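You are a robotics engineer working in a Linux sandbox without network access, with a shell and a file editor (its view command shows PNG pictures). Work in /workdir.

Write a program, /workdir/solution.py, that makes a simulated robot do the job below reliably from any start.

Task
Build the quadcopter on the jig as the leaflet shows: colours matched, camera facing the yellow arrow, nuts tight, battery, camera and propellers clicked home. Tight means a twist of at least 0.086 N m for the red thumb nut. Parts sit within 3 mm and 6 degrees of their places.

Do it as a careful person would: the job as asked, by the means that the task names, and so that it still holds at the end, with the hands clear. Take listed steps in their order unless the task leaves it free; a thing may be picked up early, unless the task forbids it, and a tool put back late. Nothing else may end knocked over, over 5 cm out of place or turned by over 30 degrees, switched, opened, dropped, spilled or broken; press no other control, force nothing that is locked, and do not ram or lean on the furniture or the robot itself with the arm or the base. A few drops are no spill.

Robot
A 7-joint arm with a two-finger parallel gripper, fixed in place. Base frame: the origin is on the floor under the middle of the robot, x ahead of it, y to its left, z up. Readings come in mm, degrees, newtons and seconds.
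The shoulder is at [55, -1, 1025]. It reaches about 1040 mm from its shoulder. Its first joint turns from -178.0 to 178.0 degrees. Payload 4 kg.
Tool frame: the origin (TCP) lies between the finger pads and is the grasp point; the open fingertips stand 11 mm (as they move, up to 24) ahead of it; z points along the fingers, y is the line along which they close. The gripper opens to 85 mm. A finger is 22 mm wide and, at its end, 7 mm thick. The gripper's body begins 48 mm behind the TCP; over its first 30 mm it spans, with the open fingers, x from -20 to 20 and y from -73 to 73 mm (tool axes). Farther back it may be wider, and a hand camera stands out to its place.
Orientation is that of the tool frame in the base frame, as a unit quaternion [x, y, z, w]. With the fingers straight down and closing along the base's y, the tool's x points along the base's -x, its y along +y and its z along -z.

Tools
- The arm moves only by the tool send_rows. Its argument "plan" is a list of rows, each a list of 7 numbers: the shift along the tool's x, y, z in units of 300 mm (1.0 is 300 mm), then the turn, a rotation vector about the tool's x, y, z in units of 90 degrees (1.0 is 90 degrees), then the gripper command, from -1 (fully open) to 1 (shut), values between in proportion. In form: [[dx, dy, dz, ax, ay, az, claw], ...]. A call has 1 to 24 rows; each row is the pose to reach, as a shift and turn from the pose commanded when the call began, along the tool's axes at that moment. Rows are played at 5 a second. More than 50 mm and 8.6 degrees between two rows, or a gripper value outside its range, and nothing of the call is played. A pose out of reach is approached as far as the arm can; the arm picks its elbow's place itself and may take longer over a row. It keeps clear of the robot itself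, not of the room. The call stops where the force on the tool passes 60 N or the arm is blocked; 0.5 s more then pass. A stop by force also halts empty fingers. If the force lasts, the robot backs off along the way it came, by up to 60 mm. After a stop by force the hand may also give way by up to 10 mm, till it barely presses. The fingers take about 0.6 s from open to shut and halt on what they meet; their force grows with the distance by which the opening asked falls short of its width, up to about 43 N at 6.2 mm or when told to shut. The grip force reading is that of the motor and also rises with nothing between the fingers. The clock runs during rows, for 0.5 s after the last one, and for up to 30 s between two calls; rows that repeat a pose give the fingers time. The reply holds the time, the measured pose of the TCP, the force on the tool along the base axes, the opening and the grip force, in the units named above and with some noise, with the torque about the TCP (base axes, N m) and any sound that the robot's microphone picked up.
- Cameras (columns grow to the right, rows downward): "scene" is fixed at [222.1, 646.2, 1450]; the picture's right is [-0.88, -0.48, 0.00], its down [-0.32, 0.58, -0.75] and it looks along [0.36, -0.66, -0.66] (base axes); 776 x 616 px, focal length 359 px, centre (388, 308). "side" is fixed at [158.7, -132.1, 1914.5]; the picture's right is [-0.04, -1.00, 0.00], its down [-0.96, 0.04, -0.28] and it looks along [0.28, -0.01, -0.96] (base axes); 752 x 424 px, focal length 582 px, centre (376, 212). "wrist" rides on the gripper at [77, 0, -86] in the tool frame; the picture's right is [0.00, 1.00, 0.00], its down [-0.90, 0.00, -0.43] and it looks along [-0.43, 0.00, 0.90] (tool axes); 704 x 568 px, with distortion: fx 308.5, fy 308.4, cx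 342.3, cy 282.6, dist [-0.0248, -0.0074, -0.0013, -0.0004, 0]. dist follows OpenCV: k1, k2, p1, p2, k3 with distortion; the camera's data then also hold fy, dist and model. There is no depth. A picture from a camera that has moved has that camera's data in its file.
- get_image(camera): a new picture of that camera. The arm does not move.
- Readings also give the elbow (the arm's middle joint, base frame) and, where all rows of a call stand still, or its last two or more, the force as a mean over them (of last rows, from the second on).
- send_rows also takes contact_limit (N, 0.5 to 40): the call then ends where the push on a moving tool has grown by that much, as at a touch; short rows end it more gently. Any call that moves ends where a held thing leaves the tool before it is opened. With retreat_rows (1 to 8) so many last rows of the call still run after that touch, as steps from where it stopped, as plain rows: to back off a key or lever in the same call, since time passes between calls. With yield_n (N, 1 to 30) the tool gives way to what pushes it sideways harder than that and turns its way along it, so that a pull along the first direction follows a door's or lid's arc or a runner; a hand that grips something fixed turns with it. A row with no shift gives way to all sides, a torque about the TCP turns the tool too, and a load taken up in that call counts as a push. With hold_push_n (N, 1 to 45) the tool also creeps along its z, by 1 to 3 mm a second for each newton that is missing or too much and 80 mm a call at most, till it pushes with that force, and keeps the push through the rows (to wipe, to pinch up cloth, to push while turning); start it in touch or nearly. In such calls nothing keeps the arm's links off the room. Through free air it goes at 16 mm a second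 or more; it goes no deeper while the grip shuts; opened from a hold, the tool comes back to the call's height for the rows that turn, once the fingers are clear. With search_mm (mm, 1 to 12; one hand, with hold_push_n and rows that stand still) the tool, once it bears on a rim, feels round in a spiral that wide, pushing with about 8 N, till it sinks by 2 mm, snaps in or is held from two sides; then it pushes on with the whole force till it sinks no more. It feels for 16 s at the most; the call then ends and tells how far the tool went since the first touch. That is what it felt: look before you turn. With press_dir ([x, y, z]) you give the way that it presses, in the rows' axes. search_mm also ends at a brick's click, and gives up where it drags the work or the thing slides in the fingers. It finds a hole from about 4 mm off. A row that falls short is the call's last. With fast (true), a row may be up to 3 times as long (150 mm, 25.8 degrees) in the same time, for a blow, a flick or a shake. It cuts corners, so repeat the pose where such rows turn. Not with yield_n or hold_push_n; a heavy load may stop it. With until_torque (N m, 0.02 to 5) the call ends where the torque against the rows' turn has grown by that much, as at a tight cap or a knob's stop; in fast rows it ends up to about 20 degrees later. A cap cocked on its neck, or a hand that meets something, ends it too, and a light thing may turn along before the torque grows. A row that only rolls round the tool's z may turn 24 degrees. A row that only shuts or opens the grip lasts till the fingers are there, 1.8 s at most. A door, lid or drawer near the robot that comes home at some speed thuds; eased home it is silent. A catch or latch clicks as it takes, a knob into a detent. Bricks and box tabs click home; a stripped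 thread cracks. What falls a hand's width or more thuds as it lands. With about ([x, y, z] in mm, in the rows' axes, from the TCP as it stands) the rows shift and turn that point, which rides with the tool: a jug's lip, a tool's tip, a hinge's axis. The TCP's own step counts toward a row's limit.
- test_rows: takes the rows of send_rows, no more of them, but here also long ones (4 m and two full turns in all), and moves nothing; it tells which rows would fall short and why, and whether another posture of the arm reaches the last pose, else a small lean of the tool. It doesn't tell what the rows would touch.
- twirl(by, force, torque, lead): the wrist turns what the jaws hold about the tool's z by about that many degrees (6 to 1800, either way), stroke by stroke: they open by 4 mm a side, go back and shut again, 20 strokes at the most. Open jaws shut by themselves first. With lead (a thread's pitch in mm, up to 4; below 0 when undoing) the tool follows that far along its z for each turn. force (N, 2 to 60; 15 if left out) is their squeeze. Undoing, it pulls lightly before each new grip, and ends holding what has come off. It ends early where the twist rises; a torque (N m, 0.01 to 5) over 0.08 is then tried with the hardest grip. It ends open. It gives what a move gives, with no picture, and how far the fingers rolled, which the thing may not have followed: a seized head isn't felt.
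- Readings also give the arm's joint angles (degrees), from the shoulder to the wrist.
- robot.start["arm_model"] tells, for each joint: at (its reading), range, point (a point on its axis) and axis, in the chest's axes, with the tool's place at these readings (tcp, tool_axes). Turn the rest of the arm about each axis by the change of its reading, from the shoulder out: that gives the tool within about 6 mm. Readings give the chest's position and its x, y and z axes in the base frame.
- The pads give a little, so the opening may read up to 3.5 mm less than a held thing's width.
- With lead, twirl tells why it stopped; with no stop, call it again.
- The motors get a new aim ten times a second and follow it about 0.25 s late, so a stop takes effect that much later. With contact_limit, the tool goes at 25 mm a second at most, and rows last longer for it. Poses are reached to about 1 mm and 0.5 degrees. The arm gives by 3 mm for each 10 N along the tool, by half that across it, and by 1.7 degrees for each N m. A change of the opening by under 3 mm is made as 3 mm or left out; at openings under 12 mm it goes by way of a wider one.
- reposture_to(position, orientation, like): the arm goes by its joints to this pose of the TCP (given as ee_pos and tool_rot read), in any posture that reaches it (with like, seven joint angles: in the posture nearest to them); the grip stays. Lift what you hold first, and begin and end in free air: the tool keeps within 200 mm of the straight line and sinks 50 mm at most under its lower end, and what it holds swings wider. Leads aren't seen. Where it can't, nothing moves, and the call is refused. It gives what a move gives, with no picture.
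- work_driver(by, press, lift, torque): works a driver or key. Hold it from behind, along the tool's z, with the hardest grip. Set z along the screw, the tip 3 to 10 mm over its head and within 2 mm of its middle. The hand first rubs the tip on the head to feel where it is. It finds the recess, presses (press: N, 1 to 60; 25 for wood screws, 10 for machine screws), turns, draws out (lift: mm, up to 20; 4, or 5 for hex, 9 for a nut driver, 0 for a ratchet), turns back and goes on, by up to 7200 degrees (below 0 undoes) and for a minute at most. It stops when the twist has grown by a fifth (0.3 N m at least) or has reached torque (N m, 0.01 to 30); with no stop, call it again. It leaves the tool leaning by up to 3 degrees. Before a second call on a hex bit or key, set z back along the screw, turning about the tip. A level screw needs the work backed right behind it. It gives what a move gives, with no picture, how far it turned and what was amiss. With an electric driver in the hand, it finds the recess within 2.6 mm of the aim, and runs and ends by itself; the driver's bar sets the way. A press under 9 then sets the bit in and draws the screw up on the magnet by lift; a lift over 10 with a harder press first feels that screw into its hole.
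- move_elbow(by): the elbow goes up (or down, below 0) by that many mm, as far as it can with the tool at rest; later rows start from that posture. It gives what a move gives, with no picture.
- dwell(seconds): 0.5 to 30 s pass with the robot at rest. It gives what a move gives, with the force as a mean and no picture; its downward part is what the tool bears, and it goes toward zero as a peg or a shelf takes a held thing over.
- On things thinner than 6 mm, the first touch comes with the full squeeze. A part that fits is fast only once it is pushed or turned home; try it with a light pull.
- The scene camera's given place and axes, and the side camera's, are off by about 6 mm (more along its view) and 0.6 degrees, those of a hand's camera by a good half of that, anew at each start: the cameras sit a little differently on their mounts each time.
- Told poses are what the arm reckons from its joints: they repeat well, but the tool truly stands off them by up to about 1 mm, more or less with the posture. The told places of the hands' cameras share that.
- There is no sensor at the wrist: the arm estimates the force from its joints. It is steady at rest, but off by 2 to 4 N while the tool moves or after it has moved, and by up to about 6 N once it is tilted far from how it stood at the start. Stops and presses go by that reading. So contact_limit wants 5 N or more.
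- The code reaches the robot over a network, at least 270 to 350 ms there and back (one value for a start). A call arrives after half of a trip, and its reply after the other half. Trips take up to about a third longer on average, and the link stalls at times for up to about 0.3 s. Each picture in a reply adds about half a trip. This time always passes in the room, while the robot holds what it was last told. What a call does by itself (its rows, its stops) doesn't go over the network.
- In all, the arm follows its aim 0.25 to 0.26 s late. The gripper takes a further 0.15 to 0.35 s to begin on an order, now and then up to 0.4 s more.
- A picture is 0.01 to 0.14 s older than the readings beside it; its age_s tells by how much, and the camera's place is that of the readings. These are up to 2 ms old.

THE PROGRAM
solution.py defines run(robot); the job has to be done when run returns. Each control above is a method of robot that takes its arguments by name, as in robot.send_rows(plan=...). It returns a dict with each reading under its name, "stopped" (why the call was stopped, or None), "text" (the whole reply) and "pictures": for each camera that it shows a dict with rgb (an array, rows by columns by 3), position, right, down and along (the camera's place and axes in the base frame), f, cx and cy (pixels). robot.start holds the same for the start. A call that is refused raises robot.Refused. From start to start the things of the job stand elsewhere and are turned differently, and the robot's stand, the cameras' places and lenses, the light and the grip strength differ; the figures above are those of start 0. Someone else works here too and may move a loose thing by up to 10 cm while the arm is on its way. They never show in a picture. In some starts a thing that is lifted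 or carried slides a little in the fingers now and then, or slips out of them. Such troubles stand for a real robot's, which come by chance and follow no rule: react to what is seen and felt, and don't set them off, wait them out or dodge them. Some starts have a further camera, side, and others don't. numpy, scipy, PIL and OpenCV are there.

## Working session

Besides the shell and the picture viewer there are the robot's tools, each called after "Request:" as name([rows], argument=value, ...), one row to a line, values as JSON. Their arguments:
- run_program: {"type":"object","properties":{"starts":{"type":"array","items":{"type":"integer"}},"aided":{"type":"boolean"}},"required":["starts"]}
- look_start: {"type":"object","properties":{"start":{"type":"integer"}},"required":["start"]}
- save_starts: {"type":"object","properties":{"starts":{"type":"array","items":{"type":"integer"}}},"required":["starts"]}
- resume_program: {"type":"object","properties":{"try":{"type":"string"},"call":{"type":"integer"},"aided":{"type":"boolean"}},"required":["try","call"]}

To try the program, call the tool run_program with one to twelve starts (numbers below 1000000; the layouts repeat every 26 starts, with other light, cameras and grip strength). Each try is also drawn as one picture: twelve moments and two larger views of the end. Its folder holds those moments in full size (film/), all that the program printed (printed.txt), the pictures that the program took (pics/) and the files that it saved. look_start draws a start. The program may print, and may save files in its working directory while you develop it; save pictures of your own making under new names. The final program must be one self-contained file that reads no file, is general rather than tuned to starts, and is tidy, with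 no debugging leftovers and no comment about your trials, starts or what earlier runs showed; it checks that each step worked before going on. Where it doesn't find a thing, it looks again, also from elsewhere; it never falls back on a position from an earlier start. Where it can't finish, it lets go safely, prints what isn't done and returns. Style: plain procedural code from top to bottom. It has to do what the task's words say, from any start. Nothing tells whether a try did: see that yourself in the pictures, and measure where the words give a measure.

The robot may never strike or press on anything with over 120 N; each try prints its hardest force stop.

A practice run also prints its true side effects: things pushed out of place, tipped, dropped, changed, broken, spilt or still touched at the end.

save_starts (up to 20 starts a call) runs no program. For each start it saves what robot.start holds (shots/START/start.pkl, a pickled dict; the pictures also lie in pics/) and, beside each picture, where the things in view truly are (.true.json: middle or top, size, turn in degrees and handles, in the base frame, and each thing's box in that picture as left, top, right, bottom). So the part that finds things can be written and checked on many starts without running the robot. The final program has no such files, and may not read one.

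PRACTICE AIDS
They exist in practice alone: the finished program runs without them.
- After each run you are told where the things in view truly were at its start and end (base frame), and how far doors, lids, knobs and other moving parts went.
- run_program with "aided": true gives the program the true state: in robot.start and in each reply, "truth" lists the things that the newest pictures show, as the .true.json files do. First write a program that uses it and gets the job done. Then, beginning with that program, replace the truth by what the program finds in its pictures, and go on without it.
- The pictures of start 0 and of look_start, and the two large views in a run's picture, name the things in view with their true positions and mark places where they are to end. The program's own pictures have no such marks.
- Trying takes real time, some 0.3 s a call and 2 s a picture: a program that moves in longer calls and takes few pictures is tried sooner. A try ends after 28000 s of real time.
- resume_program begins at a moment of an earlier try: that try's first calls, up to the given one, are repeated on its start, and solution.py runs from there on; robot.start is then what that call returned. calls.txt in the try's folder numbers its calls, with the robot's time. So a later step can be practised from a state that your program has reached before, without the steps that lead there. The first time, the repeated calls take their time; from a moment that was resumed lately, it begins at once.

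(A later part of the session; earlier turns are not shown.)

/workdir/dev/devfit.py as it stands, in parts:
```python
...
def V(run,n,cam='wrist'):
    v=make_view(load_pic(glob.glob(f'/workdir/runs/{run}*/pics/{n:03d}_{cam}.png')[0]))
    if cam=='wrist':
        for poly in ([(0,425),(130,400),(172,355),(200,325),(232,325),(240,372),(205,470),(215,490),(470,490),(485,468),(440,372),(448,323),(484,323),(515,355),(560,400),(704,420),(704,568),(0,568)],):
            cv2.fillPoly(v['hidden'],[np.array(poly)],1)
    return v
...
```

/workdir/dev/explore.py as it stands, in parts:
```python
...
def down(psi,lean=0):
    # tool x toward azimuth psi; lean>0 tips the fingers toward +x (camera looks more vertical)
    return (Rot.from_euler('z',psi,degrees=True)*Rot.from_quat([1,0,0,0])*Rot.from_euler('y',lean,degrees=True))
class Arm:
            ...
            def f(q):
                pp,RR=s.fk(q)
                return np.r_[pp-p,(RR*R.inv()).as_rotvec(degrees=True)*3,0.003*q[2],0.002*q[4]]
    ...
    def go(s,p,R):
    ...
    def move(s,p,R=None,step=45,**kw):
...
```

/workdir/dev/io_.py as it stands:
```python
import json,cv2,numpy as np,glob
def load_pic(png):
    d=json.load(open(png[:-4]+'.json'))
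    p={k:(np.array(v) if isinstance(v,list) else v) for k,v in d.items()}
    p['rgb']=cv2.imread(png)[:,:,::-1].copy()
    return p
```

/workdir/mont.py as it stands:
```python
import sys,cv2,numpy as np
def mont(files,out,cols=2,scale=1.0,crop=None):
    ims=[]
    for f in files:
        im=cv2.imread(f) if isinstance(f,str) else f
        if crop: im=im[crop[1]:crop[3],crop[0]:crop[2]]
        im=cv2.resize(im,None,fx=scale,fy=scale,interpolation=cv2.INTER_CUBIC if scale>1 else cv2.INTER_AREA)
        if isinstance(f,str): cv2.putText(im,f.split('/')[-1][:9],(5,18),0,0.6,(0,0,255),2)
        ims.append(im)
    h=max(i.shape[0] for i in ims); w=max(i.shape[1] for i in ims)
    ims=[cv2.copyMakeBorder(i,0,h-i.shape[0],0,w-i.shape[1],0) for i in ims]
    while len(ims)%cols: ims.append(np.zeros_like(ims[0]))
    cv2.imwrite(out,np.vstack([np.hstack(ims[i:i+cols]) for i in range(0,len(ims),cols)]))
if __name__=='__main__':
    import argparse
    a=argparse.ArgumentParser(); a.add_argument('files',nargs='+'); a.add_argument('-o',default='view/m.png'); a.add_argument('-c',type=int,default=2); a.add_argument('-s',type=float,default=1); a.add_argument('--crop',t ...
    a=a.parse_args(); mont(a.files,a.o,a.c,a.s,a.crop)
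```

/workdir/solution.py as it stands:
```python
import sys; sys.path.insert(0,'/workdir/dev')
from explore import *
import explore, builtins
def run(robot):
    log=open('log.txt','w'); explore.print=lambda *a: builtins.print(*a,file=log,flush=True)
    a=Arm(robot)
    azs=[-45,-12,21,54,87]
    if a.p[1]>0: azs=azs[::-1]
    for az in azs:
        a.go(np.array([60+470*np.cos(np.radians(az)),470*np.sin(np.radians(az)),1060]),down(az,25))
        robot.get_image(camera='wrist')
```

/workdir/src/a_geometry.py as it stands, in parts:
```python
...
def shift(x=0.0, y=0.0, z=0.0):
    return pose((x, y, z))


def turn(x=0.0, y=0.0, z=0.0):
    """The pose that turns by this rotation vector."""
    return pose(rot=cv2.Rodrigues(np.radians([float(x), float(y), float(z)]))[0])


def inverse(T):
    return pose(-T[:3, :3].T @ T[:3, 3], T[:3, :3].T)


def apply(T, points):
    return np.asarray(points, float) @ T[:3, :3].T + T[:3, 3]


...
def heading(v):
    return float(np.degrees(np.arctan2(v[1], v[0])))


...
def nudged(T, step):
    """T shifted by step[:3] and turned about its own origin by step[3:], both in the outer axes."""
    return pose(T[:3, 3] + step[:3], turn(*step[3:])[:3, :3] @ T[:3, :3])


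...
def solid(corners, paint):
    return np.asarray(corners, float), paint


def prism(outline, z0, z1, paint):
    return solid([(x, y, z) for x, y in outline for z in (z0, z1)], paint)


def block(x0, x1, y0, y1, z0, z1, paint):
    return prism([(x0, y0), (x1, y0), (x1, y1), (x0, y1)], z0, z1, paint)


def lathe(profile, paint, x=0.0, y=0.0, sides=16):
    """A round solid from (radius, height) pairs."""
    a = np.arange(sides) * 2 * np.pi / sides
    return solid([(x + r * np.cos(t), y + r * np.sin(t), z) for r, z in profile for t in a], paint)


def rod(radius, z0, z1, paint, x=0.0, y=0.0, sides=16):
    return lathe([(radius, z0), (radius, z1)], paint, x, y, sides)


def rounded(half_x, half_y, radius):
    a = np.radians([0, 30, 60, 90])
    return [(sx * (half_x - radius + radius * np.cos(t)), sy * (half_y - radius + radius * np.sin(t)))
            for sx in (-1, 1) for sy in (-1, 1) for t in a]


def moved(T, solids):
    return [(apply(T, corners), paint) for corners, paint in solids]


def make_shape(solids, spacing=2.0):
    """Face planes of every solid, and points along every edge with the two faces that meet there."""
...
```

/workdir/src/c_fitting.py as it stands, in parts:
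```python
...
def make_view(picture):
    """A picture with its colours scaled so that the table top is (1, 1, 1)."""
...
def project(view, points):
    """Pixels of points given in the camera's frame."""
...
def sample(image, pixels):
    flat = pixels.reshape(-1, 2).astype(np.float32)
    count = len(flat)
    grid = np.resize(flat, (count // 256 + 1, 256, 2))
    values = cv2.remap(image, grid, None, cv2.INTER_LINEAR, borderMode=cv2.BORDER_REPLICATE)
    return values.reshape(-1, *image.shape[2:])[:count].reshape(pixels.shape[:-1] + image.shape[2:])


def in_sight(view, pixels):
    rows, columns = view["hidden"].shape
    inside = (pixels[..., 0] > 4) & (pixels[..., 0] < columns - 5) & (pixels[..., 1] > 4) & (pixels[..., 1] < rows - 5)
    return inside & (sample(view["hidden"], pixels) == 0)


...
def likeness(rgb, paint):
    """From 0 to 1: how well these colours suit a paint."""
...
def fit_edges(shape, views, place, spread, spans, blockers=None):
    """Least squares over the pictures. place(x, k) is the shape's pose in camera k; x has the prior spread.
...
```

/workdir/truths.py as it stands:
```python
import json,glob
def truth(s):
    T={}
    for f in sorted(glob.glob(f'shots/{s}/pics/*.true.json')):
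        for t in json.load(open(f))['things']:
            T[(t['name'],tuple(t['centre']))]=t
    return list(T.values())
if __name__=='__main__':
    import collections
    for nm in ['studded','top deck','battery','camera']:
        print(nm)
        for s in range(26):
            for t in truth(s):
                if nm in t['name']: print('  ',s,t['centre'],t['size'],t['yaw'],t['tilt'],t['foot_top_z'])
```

View /workdir/view/m.png

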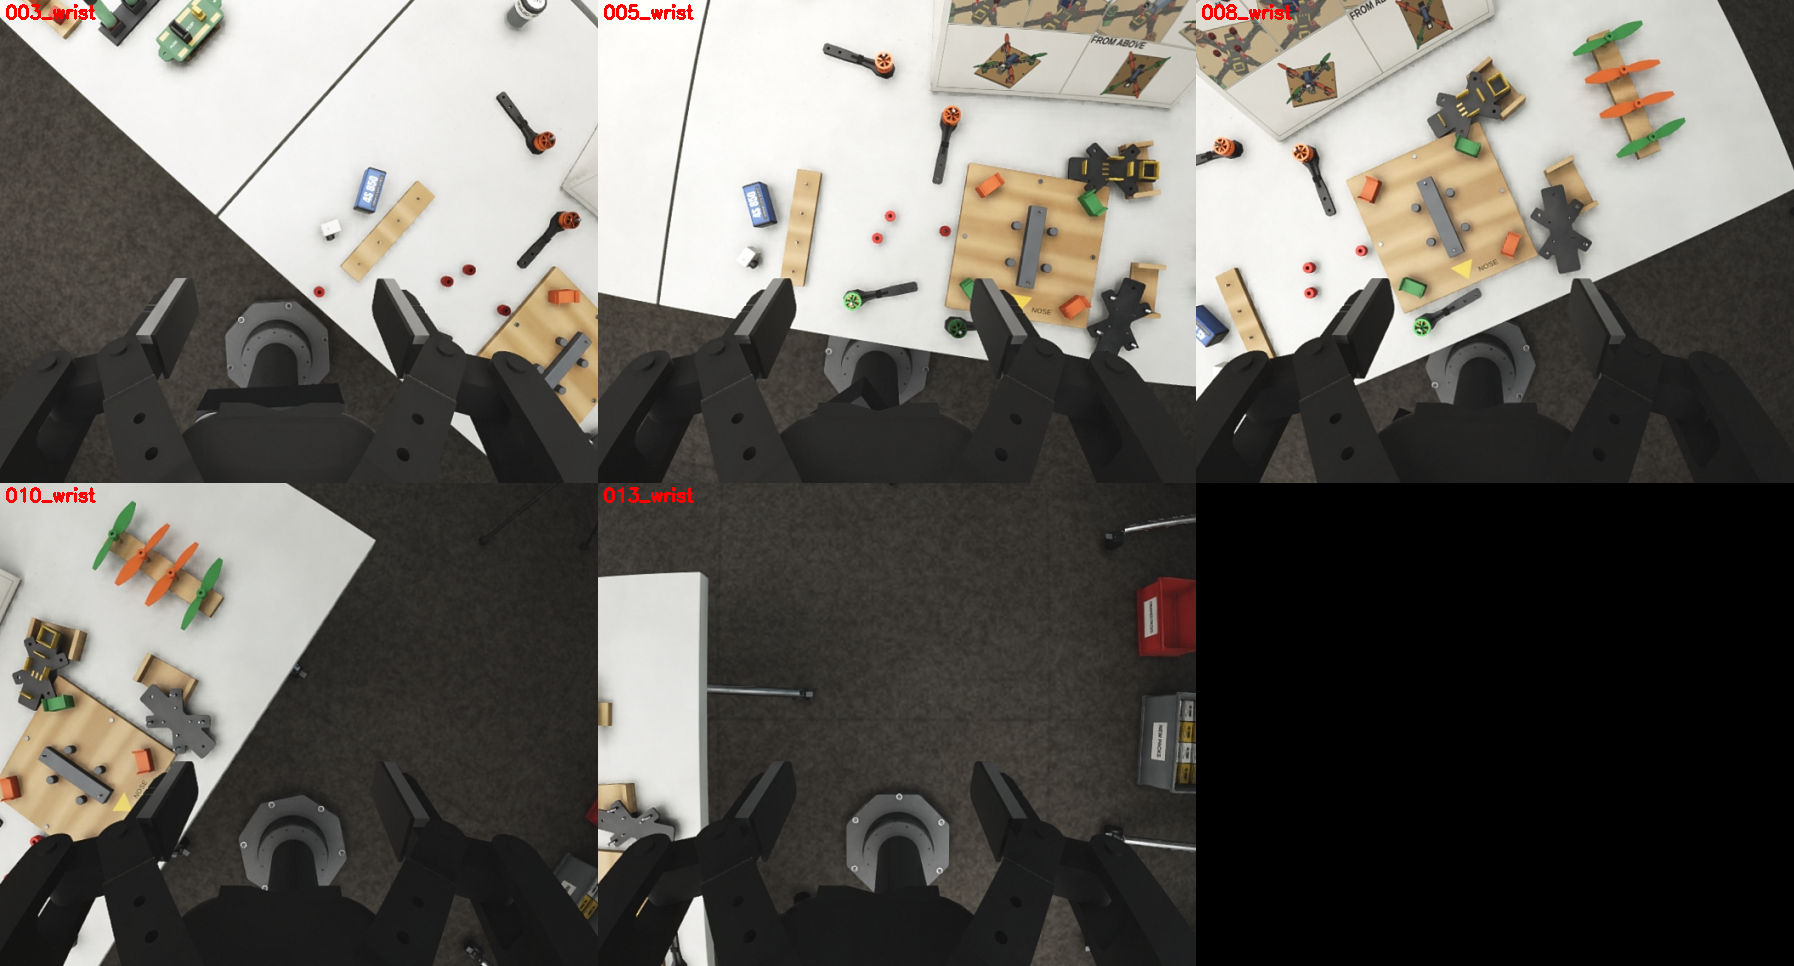

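```bash
cd /workdir
cat > src/b_shapes.py <<'E'
# ---------------------------------------------------------------- the kit's shapes (nose along +y)

def mirrored(points):
    return [(x, side * y) for x, y in points for side in (1, -1)]


def pillow(half_x, y0, y1, z0, z1, bevel, paint):
    return solid([(x + sx * bevel * (i != 0), y + sy * bevel * (i != 1), z + sz * bevel * (i != 2))
                  for x, sx in ((-half_x, 1), (half_x, -1)) for y, sy in ((y0, 1), (y1, -1))
                  for z, sz in ((z0, 1), (z1, -1)) for i in range(3)], paint)


def guide(half_length, inner, z0, bend, top, paint):
    """A wall at y = inner with a lead-in at its top."""
    section = ((0, z0), (2.9, z0), (2.9, top), (1.6, top), (0, bend))
    return solid([(x, inner + y, z) for x in (-half_length, half_length) for y, z in section], paint)


def star_solids():
    lobes = [moved(turn(z=a), [prism(rounded(53, 10, 4), 0, 3, "black")])[0] for a in (45, 135)]
    return [prism(rounded(18, 70, 4), 0, 3, "black")] + lobes


def plate_solids():
    solids = star_solids()
    for a in CORNERS:
        solids += moved(turn(z=a), [lathe([(2.5, 3), (2.5, 16.7), (1.2, 20)], "steel", STUD_RADIUS, sides=8),
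                                    lathe([(2, 3), (2, 5), (1, 7.6)], "steel", 22, sides=8)])
    return solids


def deck_solids():
    solids = star_solids()
    for a in (0, 180):
        solids += moved(shift(y=-12) @ turn(z=a), [guide(11, 34.5, 3, 9.5, 12, "yellow")])
        solids += moved(turn(z=a + 90), [guide(11, 15.5, 3, 9.5, 12, "yellow")])
    for a in (0, 90, 180, 270):
        solids += moved(shift(y=55) @ turn(z=a), [guide(13.5, 10.6, 3, 8.4, 10.8, "yellow")])
    return solids


def arm_solids(colour):
    return [prism(mirrored([(-62.5, 5), (-59.5, 8), (-21, 8), (4, 6)]), 0, 5, "black"),
            prism(mirrored([(4, 6), (24, 7.3)]), 0, 5, "black"),
            prism(mirrored([(24, 7.3), (35, 14), (53, 14), (61, 6)]), 0, 5, "black"),
            block(-2, 6.7, -6.5, 6.5, 0.01, 6.8, "black"), rod(10, 5, 12.3, "black", MOTOR_X),
            rod(14, 12.3, 23.4, colour, MOTOR_X, sides=24),
            lathe([(2.5, 23.4), (2.5, 35), (1.8, 36)], "steel", MOTOR_X, sides=8)]


def nut_solids():
    return [rod(5.5, -7, -3.5, "red"), rod(8.75, -3.5, 7, "red", sides=20)]


def battery_solids():
    body = solid([(x, y, z) for x, z in rounded(14.7, 13, 2) for y in (-30.4, 30.4)], "blue")
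    return [body, pillow(14.7, 30.4, 34, -13.1, 13.1, 1.2, "black"), pillow(14.7, -34, -30.4, -13.1, 13.1, 1.2, "black")]


def camera_solids():
    return [pillow(10, -10, 10, -14.4, 14.4, 1.2, "white")] + moved(shift(z=5.1) @ turn(x=-90), [rod(6.6, 10, 18.3, "black")])


def propeller_solids(colour):
    blade = prism(mirrored([(5, 5.3), (18, 8.1), (33, 9.2), (48, 7.4), (63.5, 3.9)]), -0.5, 0.5, colour)
    pitch = 13 if colour == "green" else -13
    return [rod(7.05, -4, 4, colour)] + [moved(turn(z=a) @ turn(x=pitch), [blade])[0] for a in (0, 180)]


def jig_solids(colours):
    solids = [block(-119, 119, -119, 119, -9, 0, "wood"), block(-12.5, 12.5, -66, 66, 0, 10, "grey"),
              prism([(-19.2, 81.2), (19.2, 81.2), (0, 110)], 0, 0.1, "yellow")]
    solids += [rod(2, 10, 17, "steel", 0, y, 8) for y in (-57, 57)]
    for a, colour in zip(CORNERS, colours):
        solids += moved(turn(z=a), [rod(7, 0, 10, "grey", STUD_RADIUS), block(110.5, 129.5, -18.8, 18.8, 0, 13.3, colour)])
        for side in (0, 180):
            solids += moved(turn(z=a) @ shift(120) @ turn(z=side), [guide(9.5, 15.7, 13.3, 16.5, 20.1, colour)])
    return solids


CORNERS = (45, 135, 225, 315)
STUD_RADIUS = 42.43
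MOTOR_X = 44.0
TABLE = 740.0
E
cat > dev/t_env.py <<'E'
from devfit import *
import ortho as O
from truths import truth
JIG=make_shape(jig_solids(('green','orange')*2),3)
def views(s,run='006'):
    return [V(f'{run}_start{s}/../{run}_start{s}',int(f[-13:-10])) for f in sorted(glob.glob(f'/workdir/runs/{run}_start{s}/pics/*_wrist.png'))[1:]]
def V2(f):
    v=make_view(load_pic(f)); cv2.fillPoly(v['hidden'],[np.array([(0,405),(130,380),(165,345),(195,315),(240,315),(250,372),(215,455),(470,455),(430,372),(436,315),(490,315),(520,345),(570,380),(704,405),(704,568),(0,568)])],1); v['pose']=v['told']; return v
def views(s,run='006'): return [V2(f) for f in sorted(glob.glob(f'/workdir/runs/{run}_start{s}/pics/*_wrist.png'))[1:]]
def mosaic(vs,P,x0,x1,y0,y1,z,s):
    X,Y=np.meshgrid(np.arange(x0,x1,1/s),np.arange(y1,y0,-1/s)); W=apply(P,np.stack([X,Y,X*0+z],-1))
    best=np.full(X.shape,1e9); out=np.zeros(X.shape+(3,),np.float32)
    for v in vs:
        uv=project(v,apply(inverse(v['pose']),W)); d=np.where(in_sight(v,uv),np.linalg.norm(W-v['pose'][:3,3],axis=2),1e9)
        m=d<best; out[m]=sample(v['rgb'],uv)[m]; best[m]=d[m]
    return out
def rough_jig(vs):
    m=mosaic(vs,np.eye(4),100,800,-400,600,749,0.25); best=(-1,)
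    L={p:likeness(m,p) for p in ('wood','yellow','green','orange')}
    for a in range(0,360,4):
        t={p:np.zeros((90,90),np.float32) for p in L}
        for c,p in moved(turn(z=a),JIG['solids']):
            q=cv2.convexHull(np.int32(c[:,:2]*(0.25,-0.25)+45))
            for k in t: cv2.fillConvexPoly(t[k],q,float(k==p))
        sc=sum(cv2.filter2D(L[p],-1,t[p]/t[p].sum())*(3 if p=='wood' else 1) for p in L)
        i,j=np.unravel_index(sc.argmax(),sc.shape)
        if sc[i,j]>best[0]: best=(sc[i,j],shift(100+4*j,600-4*i,749)@turn(z=a))
    J=best[1]
    x,sup,_=fit_edges(JIG,vs,lambda x,k: inverse(vs[k]['pose'])@nudged(J,x),[9,9,.1,.01,.01,4],(8,5,3))
    return nudged(J,x),sup
if __name__=='__main__':
    I=[]
    for s in (1,3,5,7,8,9,10,14,15,20,22,24):
        vs=views(s); J,sup=rough_jig(vs); print(s,J[:3,3].round(),round(heading(J[:3,1])),round(sup,2))
        np.save(f'dev/jig_{s}.npy',J)
        im=(np.clip(mosaic(vs,J@turn(z=180),-620,620,-260,420,-9,0.5)[:,:,::-1]*0.8,0,1)*255).astype(np.uint8); cv2.putText(im,str(s),(5,20),0,0.7,(0,0,255),2); I.append(im)
    mont(I,'view/m.png',3)
E
python3 dev/t_env.py
```

```text
1 [427. 364. 749.] -135 0.61
3 [390. 330. 749.] -135 0.47
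5 [534. 186. 749.] -135 0.51
7 [457. -94. 749.] 180 0.59
8 [535. 260. 749.] -135 0.45
9 [535. 262. 749.] -135 0.47
10 [ 459. -195.  749.] -180 0.43
14 [393. 329. 749.] -135 0.45
15 [458. -42. 749.] 180 0.45
20 [389. 329. 749.] -135 0.43
22 [467. 331. 749.] -135 0.6
24 [502. 293. 749.] -135 0.43
```

View /workdir/view/m.png

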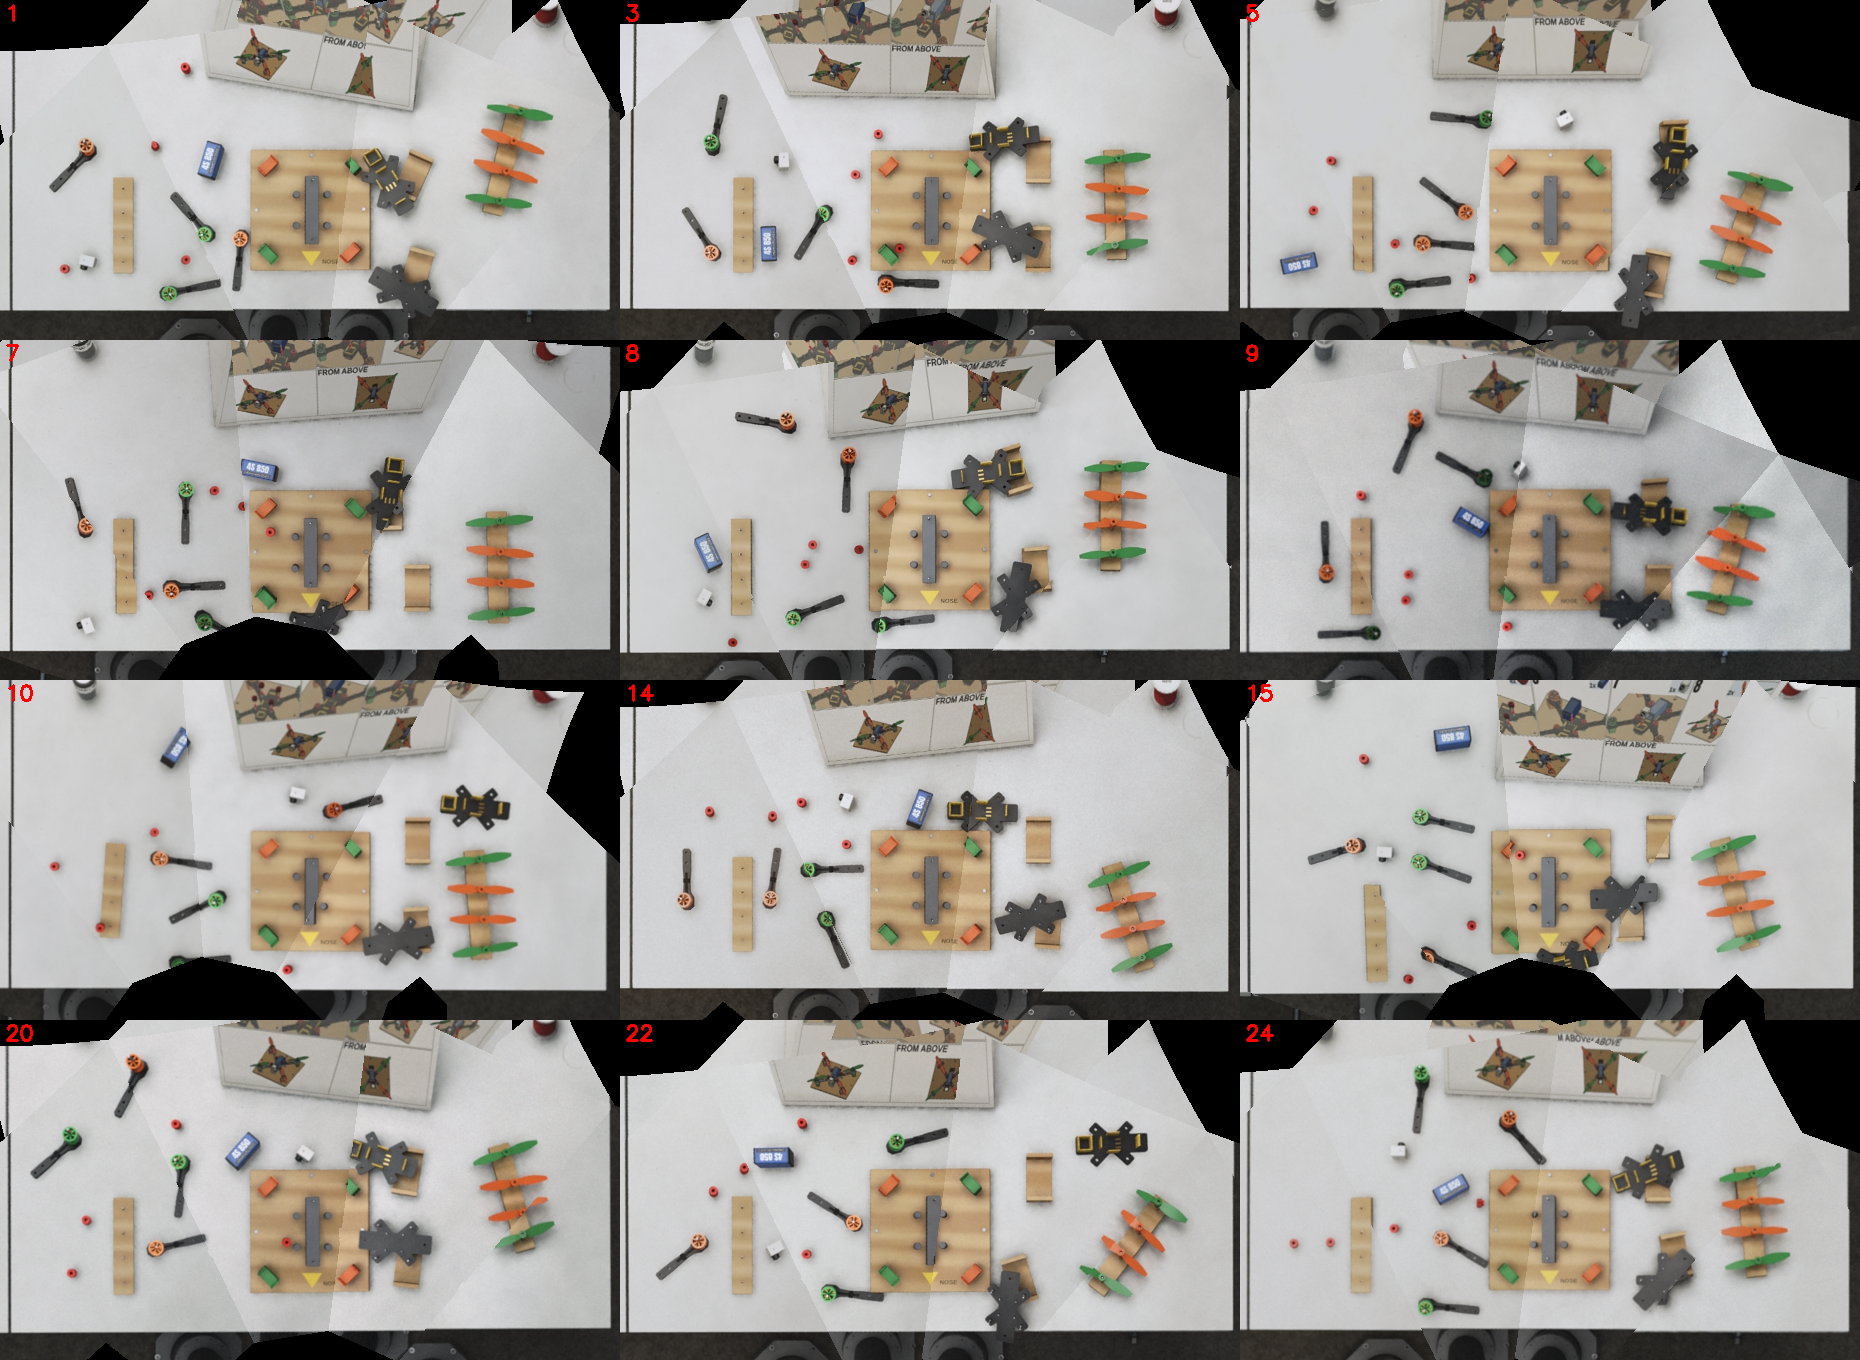

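```bash
cd /workdir
cat > solution.py <<'E'
import sys; sys.path.insert(0,'/workdir/dev')
from explore import *
import explore, builtins
def run(robot):
    log=open('log.txt','w'); P=explore.print=lambda *a: builtins.print(*a,file=log,flush=True)
    a=Arm(robot)
    def S(tag,r): P(tag,r['clock'],r['ee_pos'],r['tool_rot'],'F',r['contact_force'],'gap',r['finger_gap'],r['gripper_force'],r['stopped'],{k:v for k,v in r.items() if k not in ('stopped','text','clock','ee_pos','tool_rot','contact_force','moment','finger_gap','gripper_force','joint angles','elbow',"joints allow a turn about the tool's z of",'chest position','chest axes','pictures')})
    a.go(np.array([560,280,900.]),down(20,0))
    a.move([560,280,800])
    for g in (-1,-0.5,0,0.3,0.5,0.7,1):
        a.g=g; r=robot.send_rows(plan=[[0]*6+[g]]); S(f'g{g}',r); S(' dwell',robot.dwell(seconds=0.5)); robot.get_image(camera='wrist')
    for d in ((0.3,0,0),(0.3,0,0),(0,0.3,0),(0,-1,0),(0,0,1),(-2,0,0)):
        S(f'small {np.round(a.p+d,1)}',a.move(a.p+d))
    for g,lim,step in ((1,6,2),(0.5,6,1),(0,10,5),(-0.5,6,0.5)):
        a.g=g; a.move([560,280,770]); robot.dwell(seconds=0.5); S('at',a.move(a.p))
        r=a.move([560,280,770-min(24*step,16)],step=step,contact_limit=lim); S(f'touch g{g} {lim} {step}',r)
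        S(' dwell',robot.dwell(seconds=0.5))
        r=robot.send_rows(plan=[[0]*6+[g]]*2); S(' still',r)
        p=np.array(r['ee_pos'])
        r=robot.send_rows(plan=[[0,0,-10/300,0,0,0,g]]*2); S(' up10',r); a.p=np.array(r['ee_pos'])
    P(r['text'])
    a.g=-1; a.move([560,280,900]); a.go(np.array([500,330,1000.]),down(45,0)); robot.get_image(camera='scene')
    a.go(np.array([380,400,1120.]),down(-150,-60)); robot.get_image(camera='scene')
    a.go(np.array([380,400,1120.]),down(-60,0)); robot.get_image(camera='scene')
    a.go(np.array([380,400,1120.]),down(30,0)); robot.get_image(camera='scene')
E
```

```text
(no output)
```

Request:
run_program(starts=[0])

```text
start 0: the program ran to its end; ended at 104 s after 66 calls; force stops 0; side effects: none; picture: runs/007_start0/film.png
truly, at the start (base frame, mm): studded bottom plate middle [504.0, -300.0, 765.0], turned 10.0 degrees; green motor arm middle [379.0, 98.0, 758.0], turned -169.0 degrees; orange motor arm middle [617.0, 4.0, 758.0], turned 127.0 degrees; green motor arm middle [310.0, -139.0, 758.0], turned -77.0 degrees; orange motor arm middle [461.0, 365.0, 758.0], turned -81.0 degrees; top deck middle [616.0, -322.0, 758.0], turned 0.0 degrees; red thumb nut middle [625.0, 170.0, 747.0], turned -16.0 degrees; red thumb nut middle [411.0, -57.0, 756.0], turned 11.0 degrees; red thumb nut middle [355.0, 332.0, 747.0], turned 62.0 degrees; red thumb nut middle [350.0, 5.0, 747.0], turned -108.0 degrees; blue flight battery middle [618.0, -187.0, 753.0], turned -4.0 degrees; white nose camera middle [506.0, 124.0, 750.0], turned 160.0 degrees; green two-blade propeller middle [479.0, -596.0, 764.0], turned -49.0 degrees; orange two-blade propeller middle [525.0, -561.0, 764.0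], turned -56.0 degrees; green two-blade propeller middle [617.0, -490.0, 764.0], turned -51.0 degrees; orange two-blade propeller middle [571.0, -526.0, 764.0], turned -58.0 degrees
truly, at the end (base frame, mm): studded bottom plate middle [504.0, -300.0, 765.0], turned 10.0 degrees; green motor arm middle [379.0, 98.0, 758.0], turned -169.0 degrees; orange motor arm middle [617.0, 4.0, 758.0], turned 127.0 degrees; green motor arm middle [310.0, -139.0, 758.0], turned -77.0 degrees; orange motor arm middle [461.0, 365.0, 758.0], turned -81.0 degrees; top deck middle [616.0, -322.0, 758.0], turned 0.0 degrees; red thumb nut middle [625.0, 170.0, 747.0], turned -16.0 degrees; red thumb nut middle [411.0, -57.0, 756.0], turned 11.0 degrees; red thumb nut middle [355.0, 332.0, 747.0], turned 62.0 degrees; red thumb nut middle [350.0, 5.0, 747.0], turned -108.0 degrees; blue flight battery middle [618.0, -187.0, 753.0], turned -4.0 degrees; white nose camera middle [506.0, 124.0, 750.0], turned 160.0 degrees; green two-blade propeller middle [479.0, -596.0, 764.0], turned -49.0 degrees; orange two-blade propeller middle [525.0, -561.0, 764.0], turned -56.0 degrees; green two-blade propeller middle [617.0, -490.0, 764.0], turned -51.0 degrees; orange two-blade propeller middle [571.0, -526.0, 764.0], turned -58.0 degrees
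```

```bash
cd /workdir; cat runs/007_start0/log.txt | cut -c1-330; ls runs/007_start0/pics/*.png | xargs -n1 basename | tr '\n' ' '
```

```text
go [560. 280. 900.] 6.0 [560.4, 280.4, 900.7] [29. 43.  0. 71.  0. 67. -9.] [29.1, 42.6, -0.2, 70.8, 0.2, 66.6, -9.2] None
g-1 8.4 [559.8, 279.6, 800.0] [0.985, 0.174, 0.001, 0.0] F [0.0, 0.7, 0.0] gap 85.2 0.0 None {'mean force': [-0.15, 0.74, 0.08]}
 dwell 9.7 [559.7, 279.6, 799.9] [0.985, 0.174, 0.0, 0.0] F [0.0, 0.9, 0.1] gap 85.2 0.1 None {'mean force': [-0.14, 0.76, 0.05]}
g-0.5 11.6 [559.7, 279.6, 799.9] [0.985, 0.174, 0.001, 0.0] F [-0.1, 0.7, 0.1] gap 64.0 0.1 None {'mean force': [-0.16, 0.73, 0.06]}
 dwell 12.9 [559.8, 279.6, 799.9] [0.985, 0.174, 0.001, 0.0] F [-0.3, 0.8, -0.1] gap 64.0 0.0 None {'mean force': [-0.14, 0.72, 0.05]}
g0 14.8 [559.8, 279.6, 799.9] [0.985, 0.174, 0.001, 0.0] F [-0.1, 0.9, 0.1] gap 42.0 0.0 None {'mean force': [-0.12, 0.72, 0.03]}
 dwell 16.1 [559.8, 279.6, 799.9] [0.985, 0.174, 0.001, 0.0] F [-0.1, 0.7, -0.1] gap 42.0 0.0 None {'mean force': [-0.1, 0.68, 0.02]}
g0.3 18.0 [559.8, 279.6, 799.9] [0.985, 0.174, 0.001, 0.0] F [-0.1, 0.7, -0.2] gap 30.0 0.0 None {'mean force': [-0.14, 0.7, 0.01]}
 dwell 19.3 [559.7, 279.6, 799.9] [0.985, 0.174, 0.001, 0.0] F [-0.1, 0.7, -0.1] gap 30.0 0.0 None {'mean force': [-0.18, 0.69, 0.01]}
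g0.5 21.2 [559.8, 279.6, 799.9] [0.985, 0.174, 0.001, 0.0] F [-0.2, 0.5, -0.1] gap 21.2 0.1 None {'mean force': [-0.15, 0.65, 0.02]}
 dwell 22.5 [559.8, 279.6, 799.9] [0.985, 0.174, 0.001, 0.0] F [-0.1, 0.7, 0.1] gap 21.2 0.2 None {'mean force': [-0.12, 0.66, -0.01]}
g0.7 24.2 [559.7, 279.6, 799.9] [0.985, 0.174, 0.001, 0.0] F [-0.1, 0.6, 0.0] gap 13.2 0.1 None {'mean force': [-0.15, 0.64, -0.05]}
 dwell 25.5 [559.7, 279.6, 799.9] [0.985, 0.174, 0.001, 0.0] F [0.0, 0.7, 0.2] gap 13.2 0.0 None {'mean force': [-0.17, 0.64, -0.04]}
g1 27.4 [559.8, 279.6, 799.9] [0.985, 0.174, 0.001, 0.0] F [-0.3, 0.7, 0.1] gap 0.0 32.5 None {'mean force': [-0.18, 0.65, 0.0]}
 dwell 28.7 [559.8, 279.6, 799.9] [0.985, 0.174, 0.001, 0.0] F [-0.3, 0.8, 0.1] gap 0.0 32.3 None {'mean force': [-0.16, 0.67, -0.02]}
small [560.3 280.  800. ] 30.1 [560.5, 280.0, 799.9] [0.985, 0.174, 0.0, 0.0] F [-0.2, 0.3, -0.4] gap 0.0 32.3 None {}
small [560.6 280.  800. ] 31.1 [560.4, 279.9, 800.3] [0.985, 0.174, 0.001, 0.0] F [-0.2, 0.3, -0.3] gap 0.0 31.6 None {}
small [560.6 280.3 800. ] 32.1 [560.3, 279.9, 800.1] [0.985, 0.174, 0.001, 0.0] F [-0.2, 0.4, -0.5] gap 0.0 32.2 None {}
small [560.6 279.3 800. ] 33.1 [560.8, 279.0, 800.2] [0.985, 0.174, 0.001, 0.0] F [-0.1, 0.3, -0.3] gap 0.0 31.7 None {}
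small [560.6 279.3 801. ] 34.1 [560.8, 279.3, 801.4] [0.985, 0.174, 0.001, 0.0] F [0.5, 0.6, -0.1] gap 0.0 32.2 None {}
small [558.6 279.3 801. ] 35.1 [558.8, 279.6, 801.4] [0.985, 0.175, 0.001, 0.0] F [0.7, 0.7, -0.3] gap 0.0 32.6 None {}
at 38.3 [560.2, 280.3, 769.9] [0.985, 0.174, 0.001, 0.0] F [0.5, 1.5, -0.9] gap 0.0 31.5 None {'mean force': [0.42, 1.48, -0.92]}
touch g1 6 2 40.5 [560.0, 280.1, 763.5] [0.985, 0.174, 0.0, 0.0] F [-0.6, 2.1, -0.1] gap 0.0 32.4 stopped in row 7: the force on the tool changed by as much as was asked; the commanded pose now lies on the row's line, as far along as the tool got {'stopped in row 7': "the force on the tool changed by as much as was asked; the co
 dwell 41.9 [560.2, 280.2, 763.5] [0.985, 0.174, 0.001, 0.0] F [-0.2, 2.3, -0.7] gap 0.0 32.4 None {'mean force': [-0.29, 2.14, -0.71]}
 still 43.1 [560.2, 280.2, 763.5] [0.985, 0.174, 0.001, 0.0] F [-0.3, 2.1, -0.7] gap 0.0 32.3 None {'mean force': [-0.25, 2.15, -0.74]}
 up10 44.3 [559.8, 280.0, 773.4] [0.985, 0.174, 0.001, 0.0] F [-1.1, 1.3, -0.8] gap 0.0 32.3 None {}
at 48.1 [559.5, 280.3, 770.2] [0.985, 0.174, 0.001, 0.0] F [-0.7, 1.2, -0.6] gap 20.8 0.0 None {'mean force': [-0.97, 1.13, -0.53]}
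touch g0.5 6 1 51.1 [560.1, 280.3, 763.8] [0.985, 0.174, 0.0, 0.0] F [-1.0, 1.6, 0.0] gap 20.8 0.0 stopped in row 11: the force on the tool changed by as much as was asked; the commanded pose now lies on the row's line, as far along as the tool got {'stopped in row 11': "the force on the tool changed by as much as was asked; the
 dwell 52.4 [560.1, 280.4, 763.8] [0.985, 0.174, 0.001, 0.0] F [-1.0, 1.8, -0.7] gap 20.8 0.0 None {'mean force': [-0.97, 1.59, -0.67]}
 still 53.6 [560.1, 280.4, 763.8] [0.985, 0.174, 0.001, 0.0] F [-0.9, 1.5, -0.5] gap 20.8 0.2 None {'mean force': [-0.93, 1.61, -0.74]}
 up10 54.8 [559.9, 280.1, 773.3] [0.985, 0.174, 0.001, 0.0] F [-0.5, 2.5, -1.2] gap 20.8 0.0 None {}
at 58.6 [559.9, 280.3, 770.0] [0.985, 0.174, 0.001, 0.0] F [-0.3, 2.1, -1.2] gap 42.8 0.1 None {'mean force': [-0.28, 2.14, -1.16]}
touch g0 10 5 60.5 [560.0, 280.1, 761.6] [0.985, 0.174, 0.0, 0.0] F [-0.6, 1.0, 0.0] gap 42.8 0.3 stopped in row 4: the force on the tool changed by as much as was asked; the commanded pose now lies on the row's line, as far along as the tool got {'stopped in row 4': "the force on the tool changed by as much as was asked; the co
 dwell 61.8 [560.2, 280.3, 761.6] [0.985, 0.174, 0.001, 0.0] F [-0.1, 1.4, -0.5] gap 42.8 0.2 None {'mean force': [-0.17, 1.24, -0.43]}
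 still 62.9 [560.2, 280.3, 761.6] [0.985, 0.174, 0.001, 0.0] F [-0.2, 1.4, -0.5] gap 42.8 0.0 None {'mean force': [-0.13, 1.3, -0.52]}
 up10 64.2 [560.6, 280.3, 771.2] [0.985, 0.175, 0.001, 0.0] F [-0.2, 1.3, -1.0] gap 42.8 0.0 None {}
at 68.0 [559.4, 279.8, 770.1] [0.985, 0.174, 0.001, 0.0] F [-0.2, 1.3, -0.8] gap 64.0 0.0 None {'mean force': [-0.21, 1.48, -0.7]}
touch g-0.5 6 0.5 73.6 [559.7, 279.9, 758.7] [0.985, 0.174, 0.001, 0.0] F [-0.8, 1.3, -0.6] gap 64.0 0.1 None {}
 dwell 74.9 [559.6, 279.7, 757.9] [0.985, 0.174, 0.001, 0.0] F [-0.7, 1.3, -0.4] gap 64.0 0.0 None {'mean force': [-0.72, 1.37, -0.53]}
 still 76.1 [559.7, 279.8, 758.0] [0.985, 0.174, 0.001, 0.0] F [-0.9, 1.5, -0.6] gap 64.0 0.1 None {'mean force': [-0.86, 1.43, -0.56]}
 up10 77.3 [559.6, 279.8, 768.5] [0.985, 0.174, 0.001, 0.0] F [-1.1, 1.5, -1.3] gap 64.0 0.0 None {}
clock: 77.3
ee_pos: [559.6, 279.8, 768.5]
tool_rot: [0.985, 0.174, 0.001, 0.0]
contact_force: [-1.1, 1.5, -1.3]
moment: [-0.04, -0.05, -0.18]
finger_gap: 64.0
gripper_force: 0.0
joint angles: [29.0, 52.3, -0.3, 78.1, 0.4, 49.5, -9.4]
elbow: [353.9, 157.1, 1282.0]
joints allow a turn about the tool's z of: [200.0, -220.0]
chest position: [0.1, 0.0, 1024.8]
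chest axes: [[1.0, 0.0, 0.0], [0.0, 1.0, 0.0], [0.0, 0.0, 1.0]]
go [ 500.  330. 1000.] 80.7 [499.3, 329.9, 1000.5] [37. 35.  0. 66.  0. 79.  8.] [36.1, 34.8, -1.3, 66.4, 0.8, 78.7, 7.8] None
go [ 380.  400. 1120.] 86.4 [379.5, 400.3, 1119.9] [ 72.   2.   1. 121.  83.  35.  75.] [66.1, 2.3, -5.7, 120.5, 83.2, 35.6, 74.6] None
go [ 380.  400. 1120.] 97.3 [380.3, 400.2, 1119.7] [  51.   28.    0.   55.    0.   96. -111.] [52.2, 28.4, 1.7, 55.3, -0.5, 96.3, -110.7] None
go [ 380.  400. 1120.] 103.4 [380.0, 400.0, 1119.9] [ 51.  28.   0.  55.   0.  96. -21.] [50.4, 28.5, -1.5, 55.2, 0.7, 96.4, -22.0] None
000_scene.png 000_side.png 000_wrist.png 006_wrist.png 010_wrist.png 013_wrist.png 017_wrist.png 020_wrist.png 024_wrist.png 027_wrist.png 074_scene.png 077_scene.png 080_scene.png 083_scene.png 
```

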